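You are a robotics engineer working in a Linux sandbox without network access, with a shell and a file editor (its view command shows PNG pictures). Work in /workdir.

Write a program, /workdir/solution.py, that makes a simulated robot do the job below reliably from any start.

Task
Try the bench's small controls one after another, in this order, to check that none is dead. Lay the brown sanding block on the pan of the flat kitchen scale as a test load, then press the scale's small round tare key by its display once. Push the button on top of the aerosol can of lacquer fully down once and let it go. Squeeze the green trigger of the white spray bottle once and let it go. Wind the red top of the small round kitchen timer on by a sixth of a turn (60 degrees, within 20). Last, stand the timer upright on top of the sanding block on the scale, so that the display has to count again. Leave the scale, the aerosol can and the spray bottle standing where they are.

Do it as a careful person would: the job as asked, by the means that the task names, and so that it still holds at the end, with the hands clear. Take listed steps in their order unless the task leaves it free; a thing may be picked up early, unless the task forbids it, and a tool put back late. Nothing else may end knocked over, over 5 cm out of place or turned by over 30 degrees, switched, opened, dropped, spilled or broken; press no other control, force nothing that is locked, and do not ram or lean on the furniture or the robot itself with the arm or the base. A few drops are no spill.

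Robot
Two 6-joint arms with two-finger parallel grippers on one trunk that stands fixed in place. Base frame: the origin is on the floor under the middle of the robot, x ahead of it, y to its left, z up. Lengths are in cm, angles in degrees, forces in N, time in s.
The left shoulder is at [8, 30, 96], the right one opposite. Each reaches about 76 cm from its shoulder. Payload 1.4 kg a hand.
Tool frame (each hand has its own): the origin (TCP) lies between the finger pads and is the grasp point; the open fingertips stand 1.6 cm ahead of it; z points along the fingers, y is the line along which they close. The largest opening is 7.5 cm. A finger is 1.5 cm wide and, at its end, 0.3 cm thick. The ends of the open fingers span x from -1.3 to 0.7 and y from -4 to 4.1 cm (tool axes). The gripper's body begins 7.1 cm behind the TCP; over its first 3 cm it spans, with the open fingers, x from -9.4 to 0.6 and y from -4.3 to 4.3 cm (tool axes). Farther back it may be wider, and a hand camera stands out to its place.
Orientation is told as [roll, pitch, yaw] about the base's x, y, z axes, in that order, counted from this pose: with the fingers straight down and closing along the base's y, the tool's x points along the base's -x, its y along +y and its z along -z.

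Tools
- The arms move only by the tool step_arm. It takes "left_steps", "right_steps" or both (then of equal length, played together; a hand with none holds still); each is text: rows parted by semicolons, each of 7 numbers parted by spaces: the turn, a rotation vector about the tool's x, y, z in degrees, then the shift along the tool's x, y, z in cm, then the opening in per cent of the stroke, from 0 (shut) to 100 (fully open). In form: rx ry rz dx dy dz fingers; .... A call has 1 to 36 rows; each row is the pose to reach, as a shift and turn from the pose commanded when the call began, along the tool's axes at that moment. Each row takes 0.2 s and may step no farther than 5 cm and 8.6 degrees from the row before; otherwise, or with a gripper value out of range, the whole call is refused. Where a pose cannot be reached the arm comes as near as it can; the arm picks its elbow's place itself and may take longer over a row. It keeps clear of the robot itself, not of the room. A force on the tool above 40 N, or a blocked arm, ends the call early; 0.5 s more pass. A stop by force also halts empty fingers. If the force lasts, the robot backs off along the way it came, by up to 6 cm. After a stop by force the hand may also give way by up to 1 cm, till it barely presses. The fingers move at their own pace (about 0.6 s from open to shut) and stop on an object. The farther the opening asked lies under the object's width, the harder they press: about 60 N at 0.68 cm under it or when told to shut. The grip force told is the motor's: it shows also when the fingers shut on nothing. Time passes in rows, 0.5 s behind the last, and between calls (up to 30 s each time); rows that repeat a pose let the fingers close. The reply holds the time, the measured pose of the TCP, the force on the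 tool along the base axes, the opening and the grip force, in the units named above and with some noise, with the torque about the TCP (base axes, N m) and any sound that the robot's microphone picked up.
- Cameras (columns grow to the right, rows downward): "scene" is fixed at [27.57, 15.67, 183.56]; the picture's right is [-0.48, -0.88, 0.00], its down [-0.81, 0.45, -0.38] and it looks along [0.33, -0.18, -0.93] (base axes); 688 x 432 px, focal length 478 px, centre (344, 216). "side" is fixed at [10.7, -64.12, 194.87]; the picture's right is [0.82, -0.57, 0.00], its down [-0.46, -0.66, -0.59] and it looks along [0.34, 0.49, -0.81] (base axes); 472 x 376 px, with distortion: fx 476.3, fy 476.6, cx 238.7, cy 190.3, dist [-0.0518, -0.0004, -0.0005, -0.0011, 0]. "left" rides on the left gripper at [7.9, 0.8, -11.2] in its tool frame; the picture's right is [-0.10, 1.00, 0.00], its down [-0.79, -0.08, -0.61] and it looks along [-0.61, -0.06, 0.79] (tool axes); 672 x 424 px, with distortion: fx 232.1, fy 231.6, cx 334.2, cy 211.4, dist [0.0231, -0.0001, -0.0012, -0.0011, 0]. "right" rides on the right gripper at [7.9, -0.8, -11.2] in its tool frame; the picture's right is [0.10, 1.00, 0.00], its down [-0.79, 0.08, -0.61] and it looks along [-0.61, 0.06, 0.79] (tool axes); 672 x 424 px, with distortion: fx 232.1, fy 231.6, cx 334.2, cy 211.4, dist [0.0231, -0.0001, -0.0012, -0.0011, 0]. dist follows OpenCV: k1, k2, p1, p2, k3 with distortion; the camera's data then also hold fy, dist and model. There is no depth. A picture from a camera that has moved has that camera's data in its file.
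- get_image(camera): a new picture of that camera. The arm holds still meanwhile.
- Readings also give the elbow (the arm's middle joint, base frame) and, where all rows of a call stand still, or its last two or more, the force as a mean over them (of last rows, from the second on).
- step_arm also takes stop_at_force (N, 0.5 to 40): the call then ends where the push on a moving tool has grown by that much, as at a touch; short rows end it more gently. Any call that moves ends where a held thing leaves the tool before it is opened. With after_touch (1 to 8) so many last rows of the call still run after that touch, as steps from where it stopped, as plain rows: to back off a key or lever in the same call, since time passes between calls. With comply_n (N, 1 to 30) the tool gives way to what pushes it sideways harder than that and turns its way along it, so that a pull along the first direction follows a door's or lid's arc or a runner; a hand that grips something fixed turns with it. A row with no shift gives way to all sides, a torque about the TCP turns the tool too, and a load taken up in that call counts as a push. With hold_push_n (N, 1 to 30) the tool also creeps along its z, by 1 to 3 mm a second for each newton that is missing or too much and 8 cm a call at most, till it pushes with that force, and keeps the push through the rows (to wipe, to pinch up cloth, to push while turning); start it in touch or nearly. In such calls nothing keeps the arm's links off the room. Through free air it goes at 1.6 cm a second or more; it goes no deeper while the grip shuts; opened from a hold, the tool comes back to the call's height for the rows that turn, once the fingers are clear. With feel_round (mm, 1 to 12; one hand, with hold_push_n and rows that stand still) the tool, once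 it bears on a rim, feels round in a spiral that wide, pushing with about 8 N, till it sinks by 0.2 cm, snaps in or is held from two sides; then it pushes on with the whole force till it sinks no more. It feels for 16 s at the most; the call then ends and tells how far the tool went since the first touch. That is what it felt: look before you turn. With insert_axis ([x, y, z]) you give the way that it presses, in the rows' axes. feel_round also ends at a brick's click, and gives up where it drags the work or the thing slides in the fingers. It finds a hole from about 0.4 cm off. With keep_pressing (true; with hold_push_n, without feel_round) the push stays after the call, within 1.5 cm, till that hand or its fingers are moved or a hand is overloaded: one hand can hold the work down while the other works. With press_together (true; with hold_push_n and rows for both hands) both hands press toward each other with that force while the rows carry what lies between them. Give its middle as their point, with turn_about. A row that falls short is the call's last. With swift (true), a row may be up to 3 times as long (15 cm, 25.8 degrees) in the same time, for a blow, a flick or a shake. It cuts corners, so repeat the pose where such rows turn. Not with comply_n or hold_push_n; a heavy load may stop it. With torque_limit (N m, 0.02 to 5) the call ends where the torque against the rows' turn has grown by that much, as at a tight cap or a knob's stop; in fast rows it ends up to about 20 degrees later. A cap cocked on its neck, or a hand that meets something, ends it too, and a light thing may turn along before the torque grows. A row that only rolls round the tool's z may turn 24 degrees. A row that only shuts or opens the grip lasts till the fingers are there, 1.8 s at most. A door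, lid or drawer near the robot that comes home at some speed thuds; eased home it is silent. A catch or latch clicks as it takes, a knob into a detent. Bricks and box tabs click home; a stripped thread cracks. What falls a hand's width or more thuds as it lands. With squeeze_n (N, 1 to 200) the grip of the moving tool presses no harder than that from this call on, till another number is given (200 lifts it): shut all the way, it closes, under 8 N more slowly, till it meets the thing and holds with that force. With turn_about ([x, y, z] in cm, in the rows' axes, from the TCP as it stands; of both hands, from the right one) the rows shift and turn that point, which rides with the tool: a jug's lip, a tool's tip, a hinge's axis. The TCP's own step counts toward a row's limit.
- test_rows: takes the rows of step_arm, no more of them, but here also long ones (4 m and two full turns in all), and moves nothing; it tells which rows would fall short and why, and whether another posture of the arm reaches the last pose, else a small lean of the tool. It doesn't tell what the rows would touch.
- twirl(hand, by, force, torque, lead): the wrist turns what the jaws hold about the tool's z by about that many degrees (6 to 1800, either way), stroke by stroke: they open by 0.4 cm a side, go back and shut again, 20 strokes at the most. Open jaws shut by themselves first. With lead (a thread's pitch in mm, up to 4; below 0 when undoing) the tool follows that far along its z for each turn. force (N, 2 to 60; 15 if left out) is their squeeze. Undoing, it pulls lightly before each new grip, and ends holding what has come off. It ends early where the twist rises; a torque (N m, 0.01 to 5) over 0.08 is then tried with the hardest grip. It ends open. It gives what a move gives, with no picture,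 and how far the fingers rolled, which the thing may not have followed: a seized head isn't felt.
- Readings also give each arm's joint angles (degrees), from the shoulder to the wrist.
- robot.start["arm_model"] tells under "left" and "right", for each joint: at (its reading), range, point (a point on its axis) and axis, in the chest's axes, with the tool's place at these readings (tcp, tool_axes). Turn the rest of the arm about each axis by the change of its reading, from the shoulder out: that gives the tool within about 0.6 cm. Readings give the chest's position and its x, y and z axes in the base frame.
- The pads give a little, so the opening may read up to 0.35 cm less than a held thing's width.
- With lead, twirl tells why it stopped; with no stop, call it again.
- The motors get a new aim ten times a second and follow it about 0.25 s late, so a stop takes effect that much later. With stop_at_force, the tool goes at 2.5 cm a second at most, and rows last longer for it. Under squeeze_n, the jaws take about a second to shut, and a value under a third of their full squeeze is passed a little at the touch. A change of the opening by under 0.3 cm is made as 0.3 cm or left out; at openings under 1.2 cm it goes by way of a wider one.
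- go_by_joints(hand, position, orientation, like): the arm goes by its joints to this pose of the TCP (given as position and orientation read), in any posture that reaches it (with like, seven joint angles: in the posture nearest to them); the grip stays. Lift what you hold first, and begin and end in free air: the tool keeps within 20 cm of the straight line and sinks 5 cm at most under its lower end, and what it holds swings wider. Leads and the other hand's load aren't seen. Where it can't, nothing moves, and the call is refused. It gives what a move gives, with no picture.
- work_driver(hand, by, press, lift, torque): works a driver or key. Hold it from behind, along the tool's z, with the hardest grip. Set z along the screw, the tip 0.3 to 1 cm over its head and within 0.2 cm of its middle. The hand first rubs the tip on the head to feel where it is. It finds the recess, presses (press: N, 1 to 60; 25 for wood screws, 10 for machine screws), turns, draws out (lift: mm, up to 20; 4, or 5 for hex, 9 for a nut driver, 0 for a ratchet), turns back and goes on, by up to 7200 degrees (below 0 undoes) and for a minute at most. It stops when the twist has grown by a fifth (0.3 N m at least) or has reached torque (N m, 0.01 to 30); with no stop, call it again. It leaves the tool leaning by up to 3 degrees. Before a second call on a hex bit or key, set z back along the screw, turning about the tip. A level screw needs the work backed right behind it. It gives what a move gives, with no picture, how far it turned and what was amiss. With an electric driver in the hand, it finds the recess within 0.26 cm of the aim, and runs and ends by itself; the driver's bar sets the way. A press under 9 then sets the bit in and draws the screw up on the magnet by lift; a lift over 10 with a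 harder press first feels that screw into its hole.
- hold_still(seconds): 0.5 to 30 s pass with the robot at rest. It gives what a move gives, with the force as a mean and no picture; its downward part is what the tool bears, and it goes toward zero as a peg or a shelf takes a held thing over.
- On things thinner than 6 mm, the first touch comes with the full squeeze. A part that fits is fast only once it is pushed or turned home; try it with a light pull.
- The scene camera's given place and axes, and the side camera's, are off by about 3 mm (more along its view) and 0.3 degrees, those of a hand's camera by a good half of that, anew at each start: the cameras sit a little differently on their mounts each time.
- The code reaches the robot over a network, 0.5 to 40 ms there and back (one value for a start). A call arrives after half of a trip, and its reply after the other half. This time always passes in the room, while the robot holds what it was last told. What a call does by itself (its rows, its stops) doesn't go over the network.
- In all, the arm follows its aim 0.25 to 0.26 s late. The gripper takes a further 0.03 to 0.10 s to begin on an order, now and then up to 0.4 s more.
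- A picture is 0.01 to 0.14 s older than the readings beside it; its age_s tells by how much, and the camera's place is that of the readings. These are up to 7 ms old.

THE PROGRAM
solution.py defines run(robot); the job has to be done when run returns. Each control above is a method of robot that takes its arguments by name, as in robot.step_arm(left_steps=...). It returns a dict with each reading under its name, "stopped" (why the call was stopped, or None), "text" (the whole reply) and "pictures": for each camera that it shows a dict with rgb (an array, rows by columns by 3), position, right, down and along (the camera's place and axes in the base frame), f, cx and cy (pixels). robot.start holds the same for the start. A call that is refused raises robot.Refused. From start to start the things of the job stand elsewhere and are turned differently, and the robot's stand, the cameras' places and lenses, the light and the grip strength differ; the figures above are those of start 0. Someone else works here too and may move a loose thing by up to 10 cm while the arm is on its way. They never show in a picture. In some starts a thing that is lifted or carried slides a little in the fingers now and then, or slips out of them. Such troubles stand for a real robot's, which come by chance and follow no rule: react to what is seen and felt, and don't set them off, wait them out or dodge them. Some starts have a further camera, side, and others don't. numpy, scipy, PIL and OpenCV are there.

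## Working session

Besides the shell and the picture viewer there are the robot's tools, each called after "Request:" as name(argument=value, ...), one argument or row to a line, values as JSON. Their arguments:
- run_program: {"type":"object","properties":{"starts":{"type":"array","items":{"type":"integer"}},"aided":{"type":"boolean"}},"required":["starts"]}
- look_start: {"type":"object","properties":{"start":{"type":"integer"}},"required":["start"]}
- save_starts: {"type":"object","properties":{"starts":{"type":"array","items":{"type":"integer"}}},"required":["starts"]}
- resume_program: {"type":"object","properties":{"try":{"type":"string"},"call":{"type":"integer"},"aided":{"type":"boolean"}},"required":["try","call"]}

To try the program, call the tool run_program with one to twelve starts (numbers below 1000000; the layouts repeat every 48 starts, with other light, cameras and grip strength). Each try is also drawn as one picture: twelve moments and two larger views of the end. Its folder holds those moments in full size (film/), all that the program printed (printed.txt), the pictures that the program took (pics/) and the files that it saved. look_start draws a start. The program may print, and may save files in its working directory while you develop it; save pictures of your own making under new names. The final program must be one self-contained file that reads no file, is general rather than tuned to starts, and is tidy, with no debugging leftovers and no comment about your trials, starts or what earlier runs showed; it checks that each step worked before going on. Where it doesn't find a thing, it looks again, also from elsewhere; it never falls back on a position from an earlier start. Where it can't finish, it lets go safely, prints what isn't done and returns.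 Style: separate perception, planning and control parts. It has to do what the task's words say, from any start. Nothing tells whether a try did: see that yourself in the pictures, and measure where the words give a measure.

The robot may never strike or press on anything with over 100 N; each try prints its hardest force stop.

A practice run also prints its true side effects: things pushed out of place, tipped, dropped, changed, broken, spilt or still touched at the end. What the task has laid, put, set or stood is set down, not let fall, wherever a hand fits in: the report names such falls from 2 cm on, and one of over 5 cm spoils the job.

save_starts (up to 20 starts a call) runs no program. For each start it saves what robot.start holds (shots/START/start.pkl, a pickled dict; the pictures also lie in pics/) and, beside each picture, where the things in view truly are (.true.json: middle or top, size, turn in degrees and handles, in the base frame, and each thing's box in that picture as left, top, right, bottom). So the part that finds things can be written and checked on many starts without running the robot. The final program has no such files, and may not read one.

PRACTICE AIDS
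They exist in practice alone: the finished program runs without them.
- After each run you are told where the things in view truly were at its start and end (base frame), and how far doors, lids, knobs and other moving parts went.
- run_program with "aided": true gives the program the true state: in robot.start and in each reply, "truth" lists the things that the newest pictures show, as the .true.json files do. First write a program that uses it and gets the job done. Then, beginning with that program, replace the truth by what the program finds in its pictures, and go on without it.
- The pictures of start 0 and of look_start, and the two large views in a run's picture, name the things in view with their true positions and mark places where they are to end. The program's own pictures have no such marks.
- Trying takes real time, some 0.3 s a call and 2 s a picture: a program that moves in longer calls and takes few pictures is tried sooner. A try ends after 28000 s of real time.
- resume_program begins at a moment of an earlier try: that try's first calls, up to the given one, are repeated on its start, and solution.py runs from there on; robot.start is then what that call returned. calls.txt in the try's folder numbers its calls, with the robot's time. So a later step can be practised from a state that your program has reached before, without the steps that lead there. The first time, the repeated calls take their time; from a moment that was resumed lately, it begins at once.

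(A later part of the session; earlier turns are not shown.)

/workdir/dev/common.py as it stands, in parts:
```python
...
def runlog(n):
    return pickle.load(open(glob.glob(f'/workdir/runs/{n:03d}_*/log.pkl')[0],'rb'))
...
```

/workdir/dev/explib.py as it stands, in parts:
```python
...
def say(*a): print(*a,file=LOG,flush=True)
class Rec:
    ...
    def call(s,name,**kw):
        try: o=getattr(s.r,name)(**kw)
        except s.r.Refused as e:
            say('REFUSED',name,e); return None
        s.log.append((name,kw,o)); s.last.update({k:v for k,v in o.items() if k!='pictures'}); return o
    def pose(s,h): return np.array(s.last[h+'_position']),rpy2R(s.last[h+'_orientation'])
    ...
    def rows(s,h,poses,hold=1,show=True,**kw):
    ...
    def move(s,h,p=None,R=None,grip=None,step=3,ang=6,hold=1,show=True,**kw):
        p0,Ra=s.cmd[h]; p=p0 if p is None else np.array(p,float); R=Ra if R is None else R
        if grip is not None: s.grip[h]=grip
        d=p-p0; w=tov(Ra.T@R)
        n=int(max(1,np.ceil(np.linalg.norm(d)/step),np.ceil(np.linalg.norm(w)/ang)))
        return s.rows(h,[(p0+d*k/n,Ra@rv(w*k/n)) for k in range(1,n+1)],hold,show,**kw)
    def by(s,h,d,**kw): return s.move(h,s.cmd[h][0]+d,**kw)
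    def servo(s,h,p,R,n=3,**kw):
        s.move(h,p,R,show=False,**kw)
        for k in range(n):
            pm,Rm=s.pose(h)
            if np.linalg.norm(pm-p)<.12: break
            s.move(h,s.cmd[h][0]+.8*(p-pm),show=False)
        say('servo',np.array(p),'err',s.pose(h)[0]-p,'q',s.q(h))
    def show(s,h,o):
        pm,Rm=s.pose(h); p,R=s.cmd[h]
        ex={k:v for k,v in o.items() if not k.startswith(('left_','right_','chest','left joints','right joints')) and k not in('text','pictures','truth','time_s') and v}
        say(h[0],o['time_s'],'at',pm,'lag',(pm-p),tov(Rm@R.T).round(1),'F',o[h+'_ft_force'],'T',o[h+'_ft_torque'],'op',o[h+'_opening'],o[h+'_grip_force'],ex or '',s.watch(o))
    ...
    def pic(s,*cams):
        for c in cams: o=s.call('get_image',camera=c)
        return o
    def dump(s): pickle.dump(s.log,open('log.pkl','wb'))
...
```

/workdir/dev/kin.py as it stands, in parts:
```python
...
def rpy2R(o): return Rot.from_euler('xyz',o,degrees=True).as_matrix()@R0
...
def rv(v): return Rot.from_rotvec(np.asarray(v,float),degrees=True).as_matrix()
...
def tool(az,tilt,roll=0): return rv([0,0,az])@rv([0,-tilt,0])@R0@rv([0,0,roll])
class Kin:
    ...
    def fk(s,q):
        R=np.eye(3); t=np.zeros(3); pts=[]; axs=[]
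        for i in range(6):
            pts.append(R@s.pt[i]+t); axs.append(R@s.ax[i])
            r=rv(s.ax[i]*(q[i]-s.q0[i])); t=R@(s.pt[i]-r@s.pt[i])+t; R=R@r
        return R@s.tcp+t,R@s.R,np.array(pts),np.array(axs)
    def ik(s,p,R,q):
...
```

View /workdir/out/z.png

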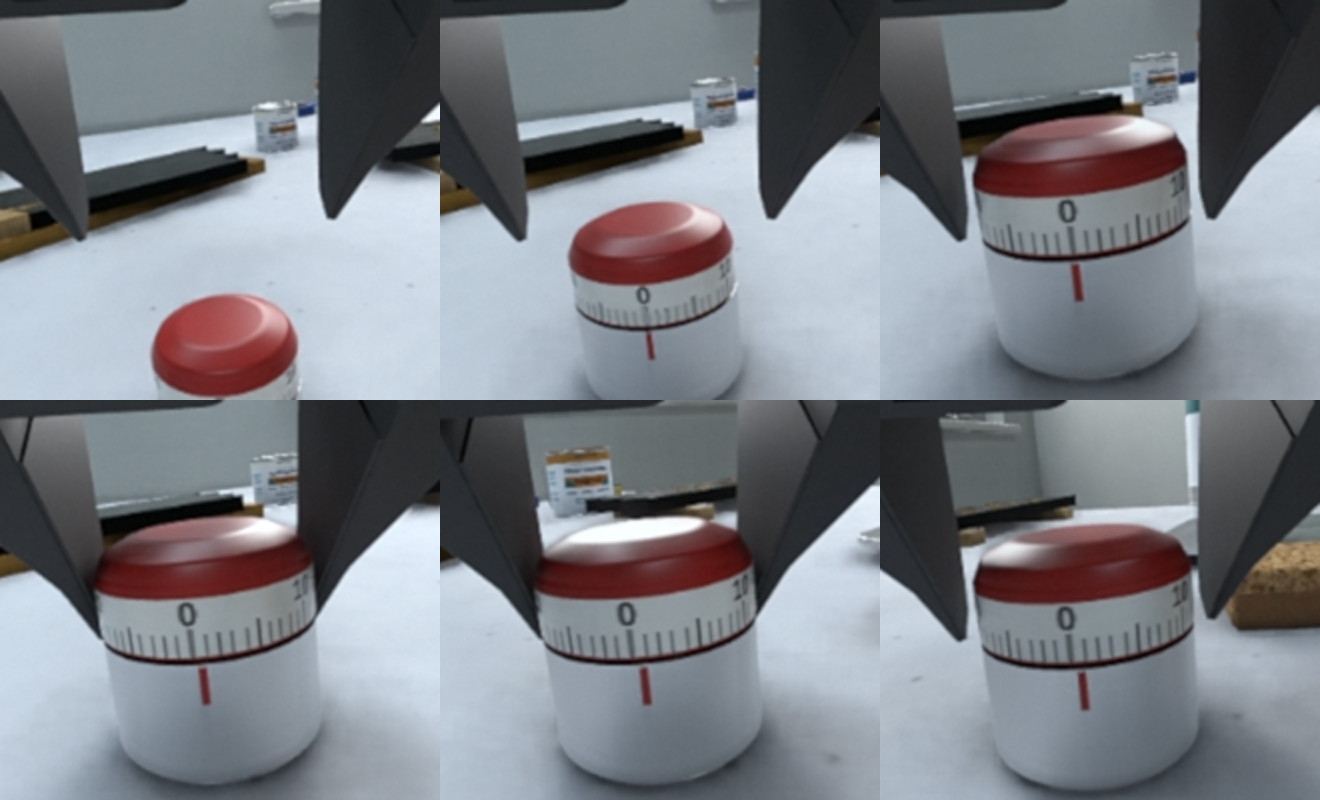

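```bash
cd /workdir/dev; cat > a1.py <<'E'
from common import *
from kin import *
L=runlog(5); S=L[0][2]; h='left'; K=Kin(S,h)
p,R=np.array(S[h+'_position']),rpy2R(S[h+'_orientation'])
X=[];Y=[]
for n,kw,o in L[1:]:
    if n=='step_arm':
        r=np.array(kw[h+'_steps'].split(';')[-1].split(),float); p=p+R@r[3:6]; R=R@rv(r[:3])
    q=np.array(o[h+'_joint angles'])[K.idx]; qc,_=K.ik(p,R,q)
    pp,RR,pts,axs=K.fk(q)
    tau=np.cross(axs,(pp-pts)/100)@o[h+'_ft_force']+axs@o[h+'_ft_torque']
    if abs(q-qc).max()<2: X.append(q-qc);Y.append(tau)
X=np.array(X);Y=np.array(Y)
for j in range(6):
    A=np.c_[np.radians(X[:,j]),np.ones(len(X))]; c=np.linalg.lstsq(A,Y[:,j],rcond=None)[0]
    print(j,c.round(2),np.std(Y[:,j]-A@c).round(3),np.std(Y[:,j]).round(3))
E
python3 a1.py
```

```text
0 [21.12 -0.05] 0.278 0.288
1 [-44.48   0.22] 0.589 0.793
2 [126.86  -0.44] 1.096 1.635
3 [-8.688e+01 -2.000e-02] 1.096 1.308
4 [-2.53  0.01] 0.094 0.095
5 [ 7.28 -0.02] 0.064 0.078
```

```bash
cd /workdir/dev; cat >> a1.py <<'E'
print('pinv models')
p,R=np.array(S[h+'_position']),rpy2R(S[h+'_orientation'])
D=[]
for n,kw,o in L[1:]:
    if n=='step_arm':
        r=np.array(kw[h+'_steps'].split(';')[-1].split(),float); p=p+R@r[3:6]; R=R@rv(r[:3])
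    q=np.array(o[h+'_joint angles'])[K.idx]; qc,_=K.ik(p,R,q)
    pp,RR,pts,axs=K.fk(q)
    if abs(q-qc).max()<2: D.append((np.radians(q-qc),np.cross(axs,(pp-pts)/100),axs,np.array(o[h+'_ft_force']),np.array(o[h+'_ft_torque'])))
for name in ['posonly','first3','full']:
    A=[];b=[]
    for lag,Jv,Jw,F,T in D:
        if name=='posonly': M=np.linalg.pinv(Jv)
        if name=='first3': M=np.c_[np.linalg.inv(Jv[:3]),np.zeros((3,3))]
        if name=='full': M=np.linalg.inv(np.c_[Jv,Jw])[:3]
        A.append(np.c_[M*lag,M[:,1:4]]); b.append(F)
    A=np.vstack(A);b=np.concatenate(b); c=np.linalg.lstsq(A,b,rcond=None)[0]
    print(name,c.round(1),np.std(b-A@c).round(2),np.std(b).round(2))
for lag,Jv,Jw,F,T in D[20:50:2]: print(np.degrees(lag).round(1),(Jv@F+Jw@T).round(2),F,T)
E
python3 a1.py | tail -19
```

```text
pinv models
posonly [ -2.1  44.8 256.4  55.1 -55.6 184.1   0.7  -2.    1.1] 2.15 3.28
first3 [32.9 33.2 67.2  0.   0.   0.   0.3 -0.   0. ] 2.26 3.28
full [26.9 72.3 11.  11.8  3.2  5.7  0.1  0.  -0. ] 1.43 3.28
[-0.   0.6  0.3 -0.2  0.1  0.2] [-0.05  0.09 -0.72 -0.79  0.07  0.  ] [ 3.3 -0.9 -0.1] [ 0.05 -0.02  0.04]
[ 0.1  0.9 -0.4  0.1  0.2  0.2] [ 0.35 -0.69 -1.89 -1.54 -0.13  0.04] [ 5.7 -2.3  1.7] [-0.01  0.    0.02]
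[-0.3  0.3  0.6 -0.3 -0.4 -0.4] [-0.36 -0.33 -1.05 -0.87  0.12 -0.11] [ 3.7 -0.1  0.9] [ 0.01  0.03 -0.07]
[-0.4 -0.3  0.9 -0.5 -0.5 -0.4] [ 0.17  0.74  1.56  1.18 -0.09 -0.03] [-4.4  1.1 -1.8] [-0.03  0.   -0.07]
[-0.2 -0.7  1.2 -0.9 -0.4 -0.2] [ 0.03  0.85  1.76  1.3  -0.05 -0.01] [-4.9  1.6 -2.2] [-0.06 -0.05 -0.04]
[-0.3 -0.7  0.8 -0.6 -0.4 -0.3] [-0.01  0.83  1.7   1.28 -0.03 -0.02] [-4.7  1.7 -2.1] [-0.04 -0.03 -0.03]
[-0.1 -0.8  0.9 -0.7 -0.3  0.1] [-0.26  1.33  2.23  1.59  0.05 -0.04] [-5.5  2.5 -3.2] [-0.05 -0.04 -0.03]
[ 0.1 -1.   1.2 -0.9 -0.1  0.3] [ 0.29  1.06  2.15  1.74 -0.11  0.06] [-6.7  1.6 -2.6] [-0.04 -0.04  0.03]
[ 0.3 -1.   1.3 -1.   0.1  0.5] [ 0.62  1.62  2.62  2.01 -0.22  0.06] [-7.7  1.3 -3.8] [-0.05 -0.07  0.  ]
[ 0.   1.  -0.2  0.2 -0.1  0.2] [-0.11 -0.4  -1.64 -1.58  0.03  0.04] [ 6.4 -2.   1.1] [0.01 0.06 0.04]
[-0.2  0.9 -0.3  0.4 -0.2 -0.1] [-0.4  -0.69 -1.79 -1.51  0.13 -0.05] [ 6.2 -1.2  1.8] [ 0.02  0.08 -0.02]
[-0.2  0.9 -0.7  0.6 -0.3 -0.2] [-0.48 -0.89 -1.96 -1.54  0.17 -0.07] [ 6.1 -1.   2.2] [ 0.02  0.04 -0.03]
[-0.1  0.7  0.1 -0.6 -0.1 -0.4] [-0.31  0.56 -0.3  -0.61  0.08 -0.12] [ 3.1  0.1 -1.3] [-0.02 -0.08 -0.09]
[-0.2  1.  -0.5  0.4  0.3  0.3] [-0.16  0.01 -1.12 -0.9   0.07  0.01] [ 4.3 -1.4  0.3] [0.03 0.07 0.07]
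[ 0.3 -0.6  0.5  0.4 -0.4 -0. ] [-0.77  2.6   3.87  3.46  0.17 -0.34] [-11.9   6.7  -5.2] [-0.01 -0.02 -0.1 ]
```

```bash
cd /workdir; cat > dev/e4.py <<'E'
def run(robot):
    r=Rec(robot); S=robot.start; h='left'
    r.move(h,[44,40,95],tool(10,15),grip=0)
    R=tool(15,35)
    r.move(h,[58,45,88],R)
    r.move(h,[58,45,78],R,stop_at_force=4,step=1)
    r.show(h,r.call('hold_still',seconds=1))
    def st(d):
        r.by(h,d,hold=3,show=False); o=r.log[-1][2]; qc,_=r.K[h].ik(*r.cmd[h],r.q(h)); pp,RR,pts,axs=r.K[h].fk(r.q(h)); F=np.array(o.get(h+'_mean force',o[h+'_ft_force']))
        say(r.pose(h)[0],r.pose(h)[0]-r.cmd[h][0],'F',F,'lag',(r.q(h)-qc).round(1),'tau',(np.cross(axs,(pp-pts)/100)@F).round(1))
        return F
    for k in range(12):
        F=st([0,0,-.5])
        if np.linalg.norm(F)>28: break
    for d in [[-.5,0,0]]*3+[[0,.5,0]]*3+[[0,-1.5,0]]+[[0,0,.7]]*7: st(d)
    r.by(h,[0,0,8])
    r.dump()
E
cat dev/kin.py dev/explib.py dev/e4.py > solution.py
```

```text
(no output)
```

Request:
run_program(
  starts=[0],
  aided=true,
)

```text
start 0: the program ran to its end; ended at 43 s after 31 calls; force stops 0; side effects: none; picture: runs/007_start0/film.png
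truly, at the start (base frame, cm): sanding block middle [57.6, 15.8, 81.5], turned 18.0 degrees; kitchen scale pan top [61.8, 0.0, 81.8], turned -90.0 degrees; kitchen scale tare button middle [51.4, -5.5, 81.9], slid to -0.0 (shut 0.0, open 0.2); lacquer spray button middle [70.0, -18.0, 99.2], slid to -0.0 (shut 0.0, open 0.3); spray bottle trigger middle [55.0, -29.9, 102.5], turned to -0.0 degrees (shut 0.0, open 20.0); dial middle [65.3, 30.0, 84.8], turned to 0.0 degrees (shut 0.0, open 355.0); kitchen timer middle [65.3, 30.0, 81.7], turned -104.0 degrees; rubber stamp middle [53.0, 25.0, 83.9], turned -90.0 degrees; spray bottle middle [55.0, -26.3, 93.5], turned 90.0 degrees; kitchen scale middle [60.0, 0.0, 80.9], turned -90.0 degrees; middle table drawer middle [66.1, 50.0, 70.1], slid to 0.0 (shut 0.0, open 32.0); lacquer spray can middle [70.0, -18.0, 89.0], turned -90.0 degrees; right table drawer middle [66.1, -0.5, 70.1], slid to 0.0 (shut 0.0, open 32.0)
truly, at the end (base frame, cm): sanding block middle [57.6, 15.8, 81.5], turned 18.0 degrees; kitchen scale pan top [61.8, 0.0, 81.8], turned -90.0 degrees; kitchen scale tare button middle [51.4, -5.5, 81.9], slid to -0.0 (shut 0.0, open 0.2); lacquer spray button middle [70.0, -18.0, 99.2], slid to -0.0 (shut 0.0, open 0.3); spray bottle trigger middle [55.0, -29.9, 102.5], turned to -0.0 degrees (shut 0.0, open 20.0); dial middle [65.3, 30.0, 84.8], turned to 0.0 degrees (shut 0.0, open 355.0); kitchen timer middle [65.3, 30.0, 81.7], turned -104.0 degrees; rubber stamp middle [53.0, 25.0, 83.9], turned -90.0 degrees; spray bottle middle [55.0, -26.3, 93.5], turned 90.0 degrees; middle table drawer middle [66.1, 50.0, 70.1], slid to 0.0 (shut 0.0, open 32.0); paint can key middle [75.0, 59.8, 80.3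], turned -78.0 degrees; wide foam brush middle [84.0, 67.8, 80.8], turned 78.0 degrees; lacquer spray can middle [70.0, -18.0, 89.0], turned -90.0 degrees; kitchen scale middle [60.0, 0.0, 80.9], turned -90.0 degrees; wide foam brush head middle [85.8, 75.9, 81.2]
truly, parts that move: kitchen scale tare button slides from 0 (shut) to 2 (open) mm: -0 at the start, -0 to -0 on the way, -0 at the end; lacquer spray button slides from 0 (shut) to 3 (open) mm: -0 at the start, -0 to -0 on the way, -0 at the end; spray bottle trigger turns from 0 (shut) to 20 (open) degrees: -0 at the start, -0 to -0 on the way, -0 at the end; dial turns from 0 (shut) to 355 (open) degrees: 0 at the start, 0 to 0 on the way, 0 at the end; middle table drawer slides from 0 (shut) to 320 (open) mm: 0 at the start, 0 to 0 on the way, 0 at the end; right table drawer slides from 0 (shut) to 320 (open) mm: 0 at the start, 0 to 0 on the way, 0 at the end
```

```bash
cd /workdir; cat $(ls -d runs/* | tail -1)/out.txt
```

```text
l 1.7 at [43.8  39.87 94.61] lag [-0.2  -0.13 -0.39] [ 0.  1. -0.] F [6.6, 0.7, 1.4] T [0.0, 0.09, 0.09] op 0.0 46.3  
l 3.7 at [57.93 44.6  88.44] lag [-0.07 -0.4   0.44] [-0.1  0.3 -0.7] F [-5.0, -1.9, -0.8] T [-0.05, 0.02, -0.02] op 0.0 46.0  
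l 5.3 at [58.24 44.76 86.87] lag [ 0.24 -0.24  8.87] [-0.1 -0.1 -0.7] F [-1.3, -0.5, -0.2] T [-0.02, 0.01, -0.02] op 0.0 45.9 {'stopped': "stopped in row 3 (left hand): the force on the tool changed by as much as was asked; the commanded pose now lies on the row's line, as far along as the tool got", 'stopped in row 3 (left hand)': "the force on the tool changed by as much as was asked; the commanded pose now lies on the row's line, as far along as the tool got"} 
l 6.8 at [58.25 44.76 86.87] lag [0.01 0.   0.  ] [0. 0. 0.] F [-1.2, -0.5, -0.4] T [-0.02, 0.0, 0.02] op 0.0 46.5  
[58.36 44.83 86.91] [0.12 0.07 0.54] F [2.24 0.66 0.96] lag [-0.  -0.3 -0.6  0.6  0.  -0. ] tau [-0.  -0.7 -1.  -0.6  0.  -0. ]
[58.54 44.93 86.84] [0.3  0.17 0.97] F [ 0.63 -0.12  1.8 ] lag [-0.1 -0.6 -0.9  0.6  0.  -0. ] tau [ 0.2 -1.  -0.8 -0.3 -0.1  0. ]
[58.6  44.87 86.61] [0.36 0.11 1.24] F [-0.55  0.11  2.07] lag [-0.  -0.9 -1.1  0.8  0.  -0. ] tau [-0.1 -1.  -0.6 -0.1  0.  -0. ]
[58.56 44.88 86.05] [0.32 0.12 1.18] F [0.31 0.11 1.94] lag [-0.  -0.9 -0.8  0.6  0.  -0. ] tau [-0.  -1.1 -0.8 -0.3  0.  -0. ]
[58.48 44.88 85.57] [0.24 0.12 1.2 ] F [1.   0.21 1.72] lag [-0.  -1.  -0.7  0.8  0.  -0. ] tau [ 0.  -1.  -0.9 -0.4 -0.   0. ]
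[58.53 44.78 85.13] [0.29 0.02 1.26] F [0.11 0.29 2.12] lag [ 0.1 -1.1 -0.6  0.7  0.  -0. ] tau [-0.1 -1.1 -0.8 -0.3  0.  -0. ]
[58.56 44.83 84.53] [0.32 0.07 1.16] F [-0.47 -0.14  2.37] lag [ 0.1 -1.  -0.7  0.6  0.  -0. ] tau [ 0.  -1.2 -0.7 -0.1 -0.   0. ]
[58.57 44.88 84.1 ] [0.33 0.12 1.23] F [0.02 0.15 2.29] lag [-0.  -1.1 -0.7  0.7  0.  -0. ] tau [-0.1 -1.2 -0.8 -0.3  0.  -0. ]
[58.56 44.89 83.59] [0.32 0.13 1.22] F [-0.08 -0.08  2.21] lag [-0.  -1.1 -0.8  0.9  0.  -0. ] tau [ 0.  -1.2 -0.7 -0.2 -0.   0. ]
[58.59 44.92 83.18] [0.35 0.16 1.31] F [0.56 0.11 2.  ] lag [-0.  -1.  -0.8  0.9  0.  -0. ] tau [ 0.  -1.1 -0.9 -0.3 -0.   0. ]
[58.54 44.89 82.57] [0.3  0.13 1.2 ] F [0.18 0.06 2.18] lag [-0.  -1.1 -0.6  0.8  0.  -0. ] tau [-0.  -1.2 -0.8 -0.3 -0.  -0. ]
[58.6  44.91 82.29] [0.36 0.15 1.42] F [0.83 0.25 4.5 ] lag [-0.  -1.2 -0.9  1.1  0.  -0. ] tau [-0.  -2.5 -1.8 -0.7 -0.  -0. ]
[58.54 44.96 82.31] [0.8  0.2  1.44] F [2.27 0.59 3.57] lag [ 0.1 -0.9 -1.1  0.   0.1  0.1] tau [ 0.  -2.2 -2.  -0.9 -0.  -0. ]
[58.47 45.03 82.35] [1.23 0.27 1.48] F [6.13 0.67 2.33] lag [ 0.1 -0.6 -1.3 -1.   0.1  0.2] tau [ 0.6 -2.1 -2.8 -1.6 -0.2  0. ]
[58.4  45.02 82.39] [1.66 0.26 1.52] F [7.22 1.2  0.99] lag [ 0.3 -0.7 -0.7 -2.8  0.1  0.3] tau [ 0.5 -1.5 -2.7 -1.7 -0.1  0. ]
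[58.34 45.12 82.36] [ 1.6  -0.14  1.49] F [ 0.47 -1.45  0.87] lag [ 0.5 -1.  -0.2 -3.1 -0.5  0.6] tau [ 0.8 -0.5 -0.3 -0.1 -0.3  0.1]
[58.01 45.45 82.34] [ 1.27 -0.31  1.47] F [-5.08 -3.32  1.52] lag [ 0.5 -1.2 -0.  -2.2 -0.7  0.6] tau [ 0.9  0.   1.4  1.1 -0.3  0.1]
[57.96 45.63 82.31] [ 1.22 -0.63  1.44] F [-4.84 -3.82  1.83] lag [ 0.6 -1.3  0.1 -1.8 -1.   0.6] tau [ 1.2 -0.2  1.3  1.  -0.4  0.1]
[58.06 45.22 82.35] [1.32 0.46 1.48] F [3.68 1.76 1.9 ] lag [-0.3 -0.5 -1.5 -1.1 -0.8 -0.1] tau [-0.4 -1.5 -2.  -1.1  0.1 -0. ]
[58.06 45.2  82.4 ] [1.32 0.44 0.83] F [ 4.18  1.55 -0.38] lag [-0.2  0.2 -1.1 -2.2 -0.5 -0.1] tau [-0.2 -0.4 -1.3 -0.9  0.1 -0. ]
[57.69 45.11 82.43] [0.95 0.35 0.16] F [ 5.67  1.7  -1.45] lag [-0.2  0.6 -0.5 -2.2 -0.4 -0.1] tau [-0.  -0.  -1.4 -1.1  0.  -0. ]
[56.97 44.9  82.42] [ 0.23  0.14 -0.55] F [ 3.53  1.4  -2.36] lag [-0.2  0.8  0.  -1.1 -0.4 -0.1] tau [-0.2  0.7 -0.5 -0.6  0.1 -0. ]
[56.53 44.77 82.77] [-0.21  0.01 -0.9 ] F [-0.45  0.43 -2.72] lag [-0.2  0.8  0.4 -0.6 -0.4 -0.1] tau [-0.3  1.4  1.   0.3  0.1 -0. ]
[56.56 44.75 83.42] [-0.18 -0.01 -0.95] F [ 0.17  0.36 -2.88] lag [-0.1  0.9  0.4 -0.6 -0.3 -0.1] tau [-0.2  1.4  0.9  0.2  0.1 -0. ]
[56.56 44.74 84.07] [-0.18 -0.02 -1.  ] F [-1.28  0.31 -2.58] lag [-0.1  0.9  0.6 -0.8 -0.2 -0.1] tau [-0.3  1.4  1.2  0.5  0.1 -0. ]
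[56.69 44.78 84.89] [-0.05  0.02 -0.88] F [-1.29 -0.07 -3.07] lag [-0.1  1.   0.  -0.4 -0.2 -0.1] tau [-0.2  1.7  1.4  0.6  0.1 -0. ]
l 42.5 at [56.64 44.7  93.05] lag [-0.1  -0.06 -0.72] [-0.2  0.6 -0.1] F [-2.5, -0.2, -3.3] T [0.05, -0.11, -0.04] op 0.0 45.6  
```

```bash
cd /workdir; cat > dev/e4.py <<'E'
def run(robot):
    r=Rec(robot); S=robot.start; h='left'
    r.move(h,[44,40,95],tool(10,15),grip=0,show=False)
    R=tool(15,35)
    r.move(h,[58,45,88],R,show=False)
    r.move(h,[58,45,82.5],R,step=1)
    def st(d):
        r.by(h,d,hold=3,show=False); o=r.log[-1][2]; qc,_=r.K[h].ik(*r.cmd[h],r.q(h)); pp,RR,pts,axs=r.K[h].fk(r.q(h)); F=np.array(o.get(h+'_mean force',o[h+'_ft_force']))
        say(r.pose(h)[0],r.pose(h)[0]-r.cmd[h][0],'F',F,'lag',(r.q(h)-qc).round(1),'tau',(np.cross(axs,(pp-pts)/100)@F).round(1))
        return F
    for k in range(12):
        F=st([0,0,-.6])
        if np.linalg.norm(F)>28: break
    for d in [[-.5,0,0]]*3+[[0,.5,0]]*3+[[1.5,-1.5,0]]+[[0,0,1.2]]*6: st(d)
    r.move(h,[58,45,86]); r.move(h,[58,45,82.3],step=1)
    ax=list(R.T@[0,0,-1.])
    for f in (5,12,20):
        p,R=r.cmd[h]
        o=r.rows(h,[(p,R)]*15,hold_push_n=f,insert_axis=ax,keep_pressing=True); say(o['text'].split('chest pos')[0][-300:])
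        r.show(h,r.call('hold_still',seconds=1))
    r.by(h,[0,0,1]);r.by(h,[0,0,3]); r.by(h,[0,0,8])
    r.dump()
E
cat dev/kin.py dev/explib.py dev/e4.py > solution.py
```

```text
(no output)
```

Request:
run_program(
  starts=[0],
  aided=true,
)

```text
start 0: the program ran to its end; ended at 60 s after 39 calls; force stops 0; side effects: none; picture: runs/008_start0/film.png
truly, at the start (base frame, cm): sanding block middle [57.6, 15.8, 81.5], turned 18.0 degrees; kitchen scale pan top [61.8, 0.0, 81.8], turned -90.0 degrees; kitchen scale tare button middle [51.4, -5.5, 81.9], slid to -0.0 (shut 0.0, open 0.2); lacquer spray button middle [70.0, -18.0, 99.2], slid to -0.0 (shut 0.0, open 0.3); spray bottle trigger middle [55.0, -29.9, 102.5], turned to -0.0 degrees (shut 0.0, open 20.0); dial middle [65.3, 30.0, 84.8], turned to 0.0 degrees (shut 0.0, open 355.0); kitchen timer middle [65.3, 30.0, 81.7], turned -104.0 degrees; rubber stamp middle [53.0, 25.0, 83.9], turned -90.0 degrees; spray bottle middle [55.0, -26.3, 93.5], turned 90.0 degrees; kitchen scale middle [60.0, 0.0, 80.9], turned -90.0 degrees; middle table drawer middle [66.1, 50.0, 70.1], slid to 0.0 (shut 0.0, open 32.0); lacquer spray can middle [70.0, -18.0, 89.0], turned -90.0 degrees; right table drawer middle [66.1, -0.5, 70.1], slid to 0.0 (shut 0.0, open 32.0)
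truly, at the end (base frame, cm): sanding block middle [57.6, 15.8, 81.5], turned 18.0 degrees; kitchen scale pan top [61.8, 0.0, 81.8], turned -90.0 degrees; kitchen scale tare button middle [51.4, -5.5, 81.9], slid to -0.0 (shut 0.0, open 0.2); lacquer spray button middle [70.0, -18.0, 99.2], slid to -0.0 (shut 0.0, open 0.3); spray bottle trigger middle [55.0, -29.9, 102.5], turned to -0.0 degrees (shut 0.0, open 20.0); dial middle [65.3, 30.0, 84.8], turned to 0.0 degrees (shut 0.0, open 355.0); kitchen timer middle [65.3, 30.0, 81.7], turned -104.0 degrees; middle table drawer middle [66.1, 50.0, 70.1], slid to 0.0 (shut 0.0, open 32.0); rubber stamp middle [53.0, 25.0, 83.9], turned -90.0 degrees; spray bottle middle [55.0, -26.3, 93.5], turned 90.0 degrees; paint can key middle [75.0, 59.8, 80.3], turned -78.0 degrees; wide foam brush middle [84.0, 67.8, 80.8], turned 78.0 degrees; lacquer spray can middle [70.0, -18.0, 89.0], turned -90.0 degrees; wide foam brush head middle [85.8, 75.9, 81.2]; kitchen scale middle [60.0, 0.0, 80.9], turned -90.0 degrees
truly, parts that move: kitchen scale tare button slides from 0 (shut) to 2 (open) mm: -0 at the start, -0 to -0 on the way, -0 at the end; lacquer spray button slides from 0 (shut) to 3 (open) mm: -0 at the start, -0 to -0 on the way, -0 at the end; spray bottle trigger turns from 0 (shut) to 20 (open) degrees: -0 at the start, -0 to -0 on the way, -0 at the end; dial turns from 0 (shut) to 355 (open) degrees: 0 at the start, 0 to 0 on the way, 0 at the end; middle table drawer slides from 0 (shut) to 320 (open) mm: 0 at the start, 0 to 0 on the way, 0 at the end; right table drawer slides from 0 (shut) to 320 (open) mm: 0 at the start, 0 to 0 on the way, 0 at the end
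```

```bash
cd /workdir; cat $(ls -d runs/* | tail -1)/out.txt | grep -v '^right_'
```

```text
l 5.6 at [58.28 45.01 83.34] lag [0.28 0.01 0.84] [ 0.2 -0.6 -0.5] F [0.0, -0.3, 2.5] T [-0.03, 0.09, -0.04] op 0.0 45.9  
[58.19 45.01 82.64] [0.19 0.01 0.74] F [-0.71 -0.58  1.67] lag [ 0.  -0.6 -0.6  0.8 -0.3 -0.4] tau [ 0.2 -0.8 -0.3  0.  -0.1  0. ]
[58.34 45.09 82.32] [0.34 0.09 1.02] F [-1.17 -0.71  2.86] lag [-0.1 -0.7 -1.   1.1 -0.3 -0.4] tau [ 0.2 -1.3 -0.5 -0.  -0.1  0. ]
[58.36 45.05 82.27] [0.36 0.05 1.57] F [1.35 0.49 6.74] lag [ 0.  -1.3 -1.3  1.9 -0.3 -0.4] tau [-0.1 -3.7 -2.7 -1.   0.  -0. ]
[58.36 45.03 82.23] [0.36 0.03 2.13] F [0.72 0.38 8.6 ] lag [ 0.  -1.8 -1.7  2.8 -0.3 -0.4] tau [-0.1 -4.6 -3.1 -1.1  0.  -0. ]
[58.35 45.03 82.19] [0.35 0.03 2.69] F [ 0.3  -0.14 10.86] lag [ 0.  -2.6 -1.6  3.2 -0.3 -0.4] tau [ 0.1 -5.7 -3.7 -1.2 -0.1  0. ]
[58.38 44.98 82.14] [ 0.38 -0.02  3.24] F [-1.48 -0.35 12.95] lag [ 0.  -3.2 -1.8  4.  -0.3 -0.4] tau [-0.  -6.6 -3.9 -1.  -0.  -0. ]
[58.34 45.06 82.07] [0.34 0.06 3.77] F [-3.32 -0.86 14.22] lag [ 0.  -4.  -1.8  4.6 -0.3 -0.4] tau [-0.  -7.  -3.7 -0.8 -0.  -0. ]
[58.34 45.08 82.02] [0.34 0.08 4.32] F [-6.41 -1.95 16.61] lag [ 0.  -4.6 -1.9  5.4 -0.3 -0.4] tau [ 0.1 -7.8 -3.4 -0.3 -0.   0. ]
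[58.36 45.06 81.99] [0.36 0.06 4.89] F [-7.43 -2.25 18.3 ] lag [-0.1 -5.3 -2.1  6.2 -0.3 -0.4] tau [ 0.1 -8.5 -3.6 -0.2 -0.   0. ]
[58.36 45.07 81.96] [0.36 0.07 5.46] F [-8.74 -2.18 20.34] lag [-0.1 -6.  -2.2  7.1 -0.3 -0.4] tau [-0.2 -9.4 -3.9 -0.2  0.  -0. ]
[58.36 45.09 81.87] [0.36 0.09 5.97] F [-9.75 -2.8  22.66] lag [-0.1 -6.7 -2.3  7.8 -0.3 -0.4] tau [ -0.  -10.5  -4.3  -0.2  -0.    0. ]
[58.38 45.08 81.83] [0.38 0.08 6.53] F [-13.5   -4.1   24.52] lag [-0.1 -7.4 -2.4  8.6 -0.3 -0.4] tau [  0.1 -10.9  -3.6   0.5  -0.1   0. ]
[58.33 45.13 81.83] [0.83 0.13 6.53] F [-10.4   -3.53  24.9 ] lag [ 0.1 -7.1 -2.7  7.8 -0.3 -0.3] tau [  0.3 -11.5  -4.8  -0.3  -0.1   0. ]
[58.26 45.14 81.87] [1.26 0.14 6.57] F [-9.43 -3.64 24.15] lag [ 0.2 -7.1 -2.3  6.1 -0.3 -0.1] tau [  0.5 -11.2  -4.9  -0.6  -0.2   0.1]
[58.17 45.14 81.87] [1.67 0.14 6.57] F [-8.89 -3.74 23.11] lag [ 0.3 -7.  -1.9  4.4 -0.5 -0.1] tau [  0.6 -10.7  -4.7  -0.7  -0.3   0.1]
[58.15 45.24 81.89] [ 1.65 -0.26  6.59] F [-14.33  -5.36  22.9 ] lag [ 0.4 -7.3 -1.4  4.1 -1.1  0.4] tau [ 0.6 -9.8 -2.7  0.5 -0.3  0.1]
[58.15 45.32 81.88] [ 1.65 -0.68  6.58] F [-16.12  -6.83  23.06] lag [ 0.6 -7.4 -1.3  4.5 -1.8  0.8] tau [ 1.1 -9.6 -2.1  1.  -0.5  0.2]
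[58.14 45.44 81.88] [ 1.64 -1.06  6.58] F [-16.68  -7.77  23.41] lag [ 0.7 -7.3 -1.6  5.1 -2.8  1.1] tau [ 1.5 -9.7 -1.9  1.2 -0.8  0.2]
[58.44 44.98 81.83] [ 0.44 -0.02  6.53] F [-18.66  -4.88  24.25] lag [-0.4 -7.6 -1.8  7.8 -1.8  0.1] tau [ -0.2 -10.   -1.9   1.6  -0.1   0. ]
[58.46 44.97 81.93] [ 0.46 -0.03  5.43] F [-14.18  -3.83  19.79] lag [-0.4 -6.2 -1.6  6.2 -1.7  0.1] tau [-0.1 -8.3 -1.9  1.1 -0.1  0. ]
[58.45 44.96 82.02] [ 0.45 -0.04  4.32] F [-11.35  -2.68  15.69] lag [-0.4 -4.8 -1.4  4.5 -1.7  0.1] tau [-0.3 -6.6 -1.5  0.8 -0.   0. ]
[58.42 44.96 82.11] [ 0.42 -0.04  3.21] F [-4.8  -0.98 11.95] lag [-0.4 -3.5 -0.9  2.8 -1.7  0.1] tau [-0.2 -5.6 -2.4 -0.2 -0.   0. ]
[58.41 44.97 82.22] [ 0.41 -0.03  2.12] F [-6.04 -1.74  5.71] lag [-0.3 -2.3 -0.4  1.1 -1.4  0.1] tau [ 0.  -2.1  0.1  0.8 -0.   0. ]
[58.35 44.95 82.3 ] [ 0.35 -0.05  1.  ] F [-6.23 -1.78  1.69] lag [-0.2 -1.2  0.3 -0.5 -1.1  0.1] tau [ 0.   0.   1.5  1.2 -0.   0. ]
[57.97 44.94 82.38] [-0.03 -0.06 -0.12] F [-3.16 -0.67 -0.8 ] lag [-0.2 -0.1  0.6 -0.7 -0.7  0.1] tau [-0.1  0.9  1.3  0.8  0.  -0. ]
l 39.8 at [57.94 44.95 84.9 ] lag [-0.06 -0.05 -1.1 ] [-0.9  1.1 -0.1] F [2.5, 1.2, -2.6] T [-0.06, -0.02, 0.0] op 0.0 46.0  
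l 41.3 at [58.42 45.09 83.44] lag [0.42 0.09 1.14] [-0.2 -1.  -0.1] F [0.7, 0.3, 1.6] T [-0.02, 0.04, 0.02] op 0.0 46.0  
l 45.0 at [58.44 45.13 82.23] lag [ 0.44  0.13 -0.07] [-0.2 -0.9 -0.1] F [-1.9, -0.1, 8.4] T [-0.11, 0.19, -0.01] op 0.0 46.1  
rce: [-0.1, 0.1, 0.6]
left joints allow a turn about the tool's z of: [120.0, -120.0]

l 46.5 at [58.44 45.13 82.21] lag [ 0.44  0.13 -0.09] [-0.2 -0.9 -0.1] F [-1.7, 0.3, 8.4] T [-0.1, 0.18, -0.02] op 0.0 46.6  
l 50.2 at [58.47 45.15 82.11] lag [ 0.47  0.15 -0.19] [-0.2 -0.9 -0.1] F [-3.4, -0.3, 13.3] T [-0.15, 0.29, 0.01] op 0.0 45.9  
orce: [-1.1, 0.1, 0.5]
left joints allow a turn about the tool's z of: [120.0, -120.0]

l 51.8 at [58.47 45.15 82.11] lag [ 0.47  0.15 -0.19] [-0.2 -0.9 -0.1] F [-3.3, -1.5, 13.8] T [-0.13, 0.28, 0.02] op 0.0 46.2  
l 55.5 at [58.47 45.14 81.91] lag [ 0.47  0.14 -0.39] [-0.1 -1.1 -0. ] F [-8.3, -2.1, 22.6] T [-0.13, 0.47, -0.03] op 0.0 45.7  
orce: [0.3, 0.7, 0.0]
left joints allow a turn about the tool's z of: [120.0, -120.0]

l 57.0 at [58.46 45.16 81.92] lag [ 0.46  0.16 -0.38] [-0.1 -1.1 -0. ] F [-8.3, -1.6, 21.9] T [-0.18, 0.41, 0.01] op 0.0 45.9  
l 57.9 at [58.43 45.16 82.02] lag [ 0.43  0.16 -1.28] [-0.  -1.1 -0. ] F [-5.4, -1.2, 17.3] T [-0.15, 0.41, 0.01] op 0.0 46.1  
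l 58.8 at [58.41 45.11 82.28] lag [ 0.41  0.11 -4.02] [-0.1 -1.2 -0.1] F [-1.4, -0.2, 6.0] T [-0.04, 0.07, 0.03] op 0.0 46.0  
l 60.2 at [57.99 45.1  87.77] lag [-0.01  0.1  -6.53] [-0.6  0.7  0. ] F [-6.0, -1.8, -2.5] T [-0.03, -0.09, 0.07] op 0.0 46.4  
```

```bash
cd /workdir; cat >> dev/explib.py <<'E'
KP=np.array([80,80,80,10,10,10.])
def loaded(r,h,p,R,F,at=None,M=(0,0,0)):
    K=r.K[h]; q,_=K.ik(p,R,r.q(h)); pp,RR,pts,axs=K.fk(q)
    at=pp if at is None else at
    tau=np.cross(axs,(at-pts)/100)@np.array(F,float)+axs@np.array(M,float)
    return K.fk(q+np.degrees(tau/KP))[:2]
E
cat > dev/e5.py <<'E'
def run(robot):
    r=Rec(robot); S=robot.start; h='left'
    r.watch=lambda o:('dial',T(o,'dial').get('now'),'yaw',T(o,'kitchen timer').get('yaw'),T(o,'kitchen timer').get('centre'),T(o,'kitchen timer').get('tilt'))
    c=np.array(T(S,'dial')['centre']); c[2]=85.4
    r.move(h,[42,32,97],tool(0,15),show=False)
    for force in (6,12,20):
        c[:2]=T(r.pic('left'),'dial').get('centre',c)[:2]
        R=tool(0,42,-5)
        r.move(h,c-R[:,2]*6+[0,0,2],R,show=False)
        r.servo(h,c,R,step=1.5)
        r.move(h,grip=0,hold=5,squeeze_n=40); r.pic('left')
        p0,R0_=r.pose(h)
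        r.rows(h,[loaded(r,h,p0,R0_,[0,0,-force*k/5]) for k in range(1,6)],hold=2)
        for k in range(2):
            r.rows(h,[loaded(r,h,p0,rv([0,0,-3*j-15*k])@R0_,[0,0,-force]) for j in range(1,6)])
        r.pic('left')
        R1=rv([0,0,-30])@R0_
        r.rows(h,[loaded(r,h,p0,R1,[0,0,-force*k/5]) for k in range(4,-1,-1)],hold=2)
        r.move(h,grip=100,hold=3)
        r.by(h,-R1[:,2]*5+[0,0,2]); r.pic('left')
    r.move(h,[42,32,100],tool(0,25),show=False)
    h='right'
    r.watch=lambda o:[T(o,n).get('now') for n in('kitchen scale tare button','lacquer spray button','spray bottle trigger')]+[T(o,n).get(k) for n in('lacquer spray can','spray bottle') for k in('centre','tilt')]
    r.move(h,[32,-20,100],tool(10,25),grip=0,show=False)
    for name,top,R,fs in [('kitchen scale tare button',82.1,tool(28,25),(2,4,6,8,10)),('lacquer spray button',99.9,tool(0,65),(4,8,12,16,20,25))]:
        c=np.array(T(S,name)['centre']); c[2]=top; tip=R@[.3,0,1.4]
        if top>90: r.move(h,[52,-8,105],tool(15,55),show=False); r.move(h,[66,-14,105],R,show=False)
        r.move(h,c-tip+[0,0,4],R,show=False); r.servo(h,c-tip+[0,0,.7],R); r.pic('right','scene')
        p0=c-tip
        for f in fs: r.rows(h,[loaded(r,h,p0,R,[0,0,-f],c)],hold=3)
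        r.pic('right')
        r.rows(h,[loaded(r,h,p0,R,[0,0,-f],c) for f in fs[::-1]]+[(p0,R),(p0+[0,0,3],R)])
        r.by(h,[0,0,5] if top>90 else [-5,0,10],show=False); r.pic('right','scene')
    r.move(h,[62,-12,107],show=False); r.move(h,[44,-10,106],tool(10,70),show=False)
    R=tool(0,85); c=np.array([55,-27.6,101.2])
    r.move(h,c+[-10,0,0],R,grip=100,show=False); r.servo(h,c+[-5,0,0],R); r.pic('right'); r.servo(h,c,R,step=1);  r.pic('right','side')
    for f in (4,8,12,20,30,45): r.move(h,grip=0,squeeze_n=f,hold=7); r.pic('right')
    r.move(h,grip=100,hold=4); r.by(h,[-8,0,0]); r.pic('right','scene')
    r.dump()
E
cat dev/kin.py dev/explib.py dev/e5.py > solution.py
```

```text
(no output)
```

Request:
run_program(
  starts=[0],
  aided=true,
)

```text
start 0: the program crashed; ended at 50 s after 41 calls; force stops 0; side effects: timer is still touched; timer/top is still touched; picture: runs/009_start0/film.png
truly, at the start (base frame, cm): sanding block middle [57.6, 15.8, 81.5], turned 18.0 degrees; kitchen scale pan top [61.8, 0.0, 81.8], turned -90.0 degrees; kitchen scale tare button middle [51.4, -5.5, 81.9], slid to -0.0 (shut 0.0, open 0.2); lacquer spray button middle [70.0, -18.0, 99.2], slid to -0.0 (shut 0.0, open 0.3); spray bottle trigger middle [55.0, -29.9, 102.5], turned to -0.0 degrees (shut 0.0, open 20.0); dial middle [65.3, 30.0, 84.8], turned to 0.0 degrees (shut 0.0, open 355.0); kitchen timer middle [65.3, 30.0, 81.7], turned -104.0 degrees; rubber stamp middle [53.0, 25.0, 83.9], turned -90.0 degrees; spray bottle middle [55.0, -26.3, 93.5], turned 90.0 degrees; kitchen scale middle [60.0, 0.0, 80.9], turned -90.0 degrees; middle table drawer middle [66.1, 50.0, 70.1], slid to 0.0 (shut 0.0, open 32.0); lacquer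 spray can middle [70.0, -18.0, 89.0], turned -90.0 degrees; right table drawer middle [66.1, -0.5, 70.1], slid to 0.0 (shut 0.0, open 32.0)
truly, at the end (base frame, cm): sanding block middle [57.6, 15.8, 81.5], turned 18.0 degrees; kitchen scale pan top [61.8, 0.0, 81.8], turned -90.0 degrees; kitchen scale tare button middle [51.4, -5.5, 81.9], slid to -0.0 (shut 0.0, open 0.2); lacquer spray button middle [70.0, -18.0, 99.2], slid to -0.0 (shut 0.0, open 0.3); spray bottle trigger middle [55.0, -29.9, 102.5], turned to -0.0 degrees (shut 0.0, open 20.0); dial middle [65.2, 30.3, 84.8], turned to 0.4 degrees (shut 0.0, open 355.0); kitchen timer middle [65.3, 30.3, 81.8], turned -162.0 degrees; rubber stamp middle [53.0, 25.0, 83.9], turned -90.0 degrees; middle table drawer middle [66.1, 50.0, 70.1], slid to 0.0 (shut 0.0, open 32.0); spray bottle middle [55.0, -26.3, 93.5], turned 90.0 degrees; kitchen scale middle [60.0, 0.0, 80.9], turned -90.0 degrees; paint can key middle [75.0, 59.8, 80.3], turned -78.0 degrees; right table drawer middle [66.1, -0.5, 70.1], slid to 0.0 (shut 0.0, open 32.0); half-painted plaque middle [103.7, 39.1, 82.8], turned -68.0 degrees; scrap pine board middle [104.9, 39.9, 80.9], turned -68.0 degrees; lacquer spray can middle [70.0, -18.0, 89.0], turned -90.0 degrees
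truly, parts that move: kitchen scale tare button slides from 0 (shut) to 2 (open) mm: -0 at the start, -0 to -0 on the way, -0 at the end; lacquer spray button slides from 0 (shut) to 3 (open) mm: -0 at the start, -0 to -0 on the way, -0 at the end; spray bottle trigger turns from 0 (shut) to 20 (open) degrees: -0 at the start, -0 to -0 on the way, -0 at the end; dial turns from 0 (shut) to 355 (open) degrees: 0 at the start, 0 to 0.4 on the way, 0.4 at the end; middle table drawer slides from 0 (shut) to 320 (open) mm: 0 at the start, 0 to 0 on the way, 0 at the end; right table drawer slides from 0 (shut) to 320 (open) mm: 0 at the start, 0 to 0 on the way, 0 at the end
Traceback (most recent call last):
  File "solution.py", line 107, in run
    r.rows(h,[loaded(r,h,p0,rv([0,0,-3*j-15*k])@R0_,[0,0,-force]) for j in range(1,6)])
    ~~~~~~^^^^^^^^^^^^^^^^^^^^^^^^^^^^^^^^^^^^^^^^^^^^^^^^^^^^^^^^^^^^^^^^^^^^^^^^^^^^^
  File "solution.py", line 57, in rows
    if show or o['stopped']: s.show(h,o)
                             ~~~~~~^^^^^
  File "solution.py", line 76, in show
    ex={k:v for k,v in o.items() if not k.startswith(('left_','right_','chest','left joints','right joints')) and k not in('text','pictures','truth','time_s') and v}
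                       ^^^^^^^
AttributeError: 'NoneType' object has no attribute 'items'
```

```bash
cd /workdir; cat $(ls -d runs/* | tail -1)/out.txt | sed -e 's/lag \[[^]]*\] \[[^]]*\]//' | cut -c1-230
```

```text
servo [65.3 30.  85.4] err [0.14 0.02 0.11] q [-0.5 50.2 68.8 19.  89.6  4.7]
l 10.3 at [65.49 29.95 85.5 ]  F [0.9, 0.9, 0.8] T [-0.08, 0.11, -0.01] op 6.08 35.6  ('dial', -0.0, 'yaw', -104.0, [65.3, 30.0, 81.7], 0)
l 12.2 at [65.34 30.03 85.25]  F [-2.6, 0.5, 5.5] T [-0.03, -0.06, -0.05] op 6.08 35.6  ('dial', 0.0, 'yaw', -103.0, [65.3, 30.0, 81.7], 0)
l 14.0 at [65.21 29.99 85.24]  F [-4.8, -0.9, 5.7] T [0.04, 0.02, 0.06] op 6.08 35.7  ('dial', 0.0, 'yaw', -118.0, [65.2, 29.7, 81.7], 0)
l 15.7 at [64.96 30.48 85.21]  F [-8.0, -1.0, 5.7] T [0.12, -0.12, 0.08] op 6.08 35.5  ('dial', 0.1, 'yaw', -133.0, [65.0, 30.2, 81.8], 1)
l 17.7 at [65.17 30.24 85.48]  F [2.0, 1.0, 2.8] T [0.08, 0.16, 0.05] op 6.08 35.9  ('dial', 0.1, 'yaw', -133.0, [65.1, 30.1, 81.8], 1)
l 19.2 at [65.4  30.16 85.6 ]  F [2.2, 0.2, 1.0] T [0.07, 0.07, 0.03] op 7.49 0.1  ('dial', 0.1, 'yaw', -133.0, [65.1, 30.2, 81.7], 0)
l 20.5 at [62.86 31.69 90.89]  F [6.4, 1.0, 1.2] T [0.0, -0.06, 0.03] op 7.49 0.1  ('dial', 0.1, 'yaw', -133.0, [65.1, 30.2, 81.7], 0)
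servo [65.1 30.2 85.4] err [ 0.04 -0.07 -0.22] q [-0.6 49.7 70.3 18.1 89.5  4.4]
l 29.7 at [65.14 30.14 85.18]  F [4.6, 0.5, 1.1] T [-0.04, 0.1, -0.03] op 6.08 35.2  ('dial', 0.1, 'yaw', -133.0, [65.1, 30.2, 81.7], 0)
l 31.7 at [64.84 30.28 84.63]  F [3.9, -0.4, 11.0] T [0.01, 0.12, 0.0] op 6.08 36.1  ('dial', 0.1, 'yaw', -133.0, [65.1, 30.2, 81.7], 0)
l 33.4 at [64.73 30.54 84.63]  F [0.2, -0.8, 11.9] T [0.09, -0.04, 0.16] op 6.08 35.3  ('dial', 0.3, 'yaw', -147.0, [65.0, 30.2, 81.7], 0)
l 35.1 at [64.52 30.85 84.6 ]  F [-6.1, -1.6, 10.4] T [0.19, -0.26, 0.13] op 6.08 35.6  ('dial', 0.3, 'yaw', -161.0, [64.8, 30.6, 81.7], 0)
l 37.1 at [64.71 30.47 85.15]  F [-4.0, 1.0, -0.1] T [0.08, 0.03, -0.01] op 6.08 35.0  ('dial', 0.3, 'yaw', -162.0, [64.9, 30.3, 81.8], 1)
l 38.6 at [64.79 30.36 85.33]  F [-5.3, -0.3, 0.1] T [0.04, 0.11, 0.02] op 7.49 0.0  ('dial', 0.3, 'yaw', -162.0, [64.8, 30.3, 81.7], 0)
l 39.9 at [62.55 31.76 90.41]  F [5.9, 0.6, 0.6] T [0.01, -0.06, 0.07] op 7.49 0.1  ('dial', 0.3, 'yaw', -162.0, [64.8, 30.3, 81.7], 0)
servo [64.8 30.3 85.4] err [0.   0.01 0.  ] q [-0.8 48.9 71.3 18.1 89.4  4.4]
l 47.1 at [64.96 30.31 85.52]  F [-3.0, -0.1, 1.1] T [-0.02, 0.03, -0.02] op 6.12 35.6  ('dial', 0.3, 'yaw', -162.0, [64.8, 30.3, 81.7], 0)
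l 49.5 at [65.3  30.45 85.52]  F [-0.2, 0.0, 1.9] T [0.0, 0.0, -0.02] op 6.12 35.0 {'stopped': 'stopped in row 7 (left hand): the arm was blocked; the commanded pose is now the measured one', 'stops so far': 1, 'stopped in row 7 (
REFUSED step_arm row 1 steps farther than a row can; nothing moved
```

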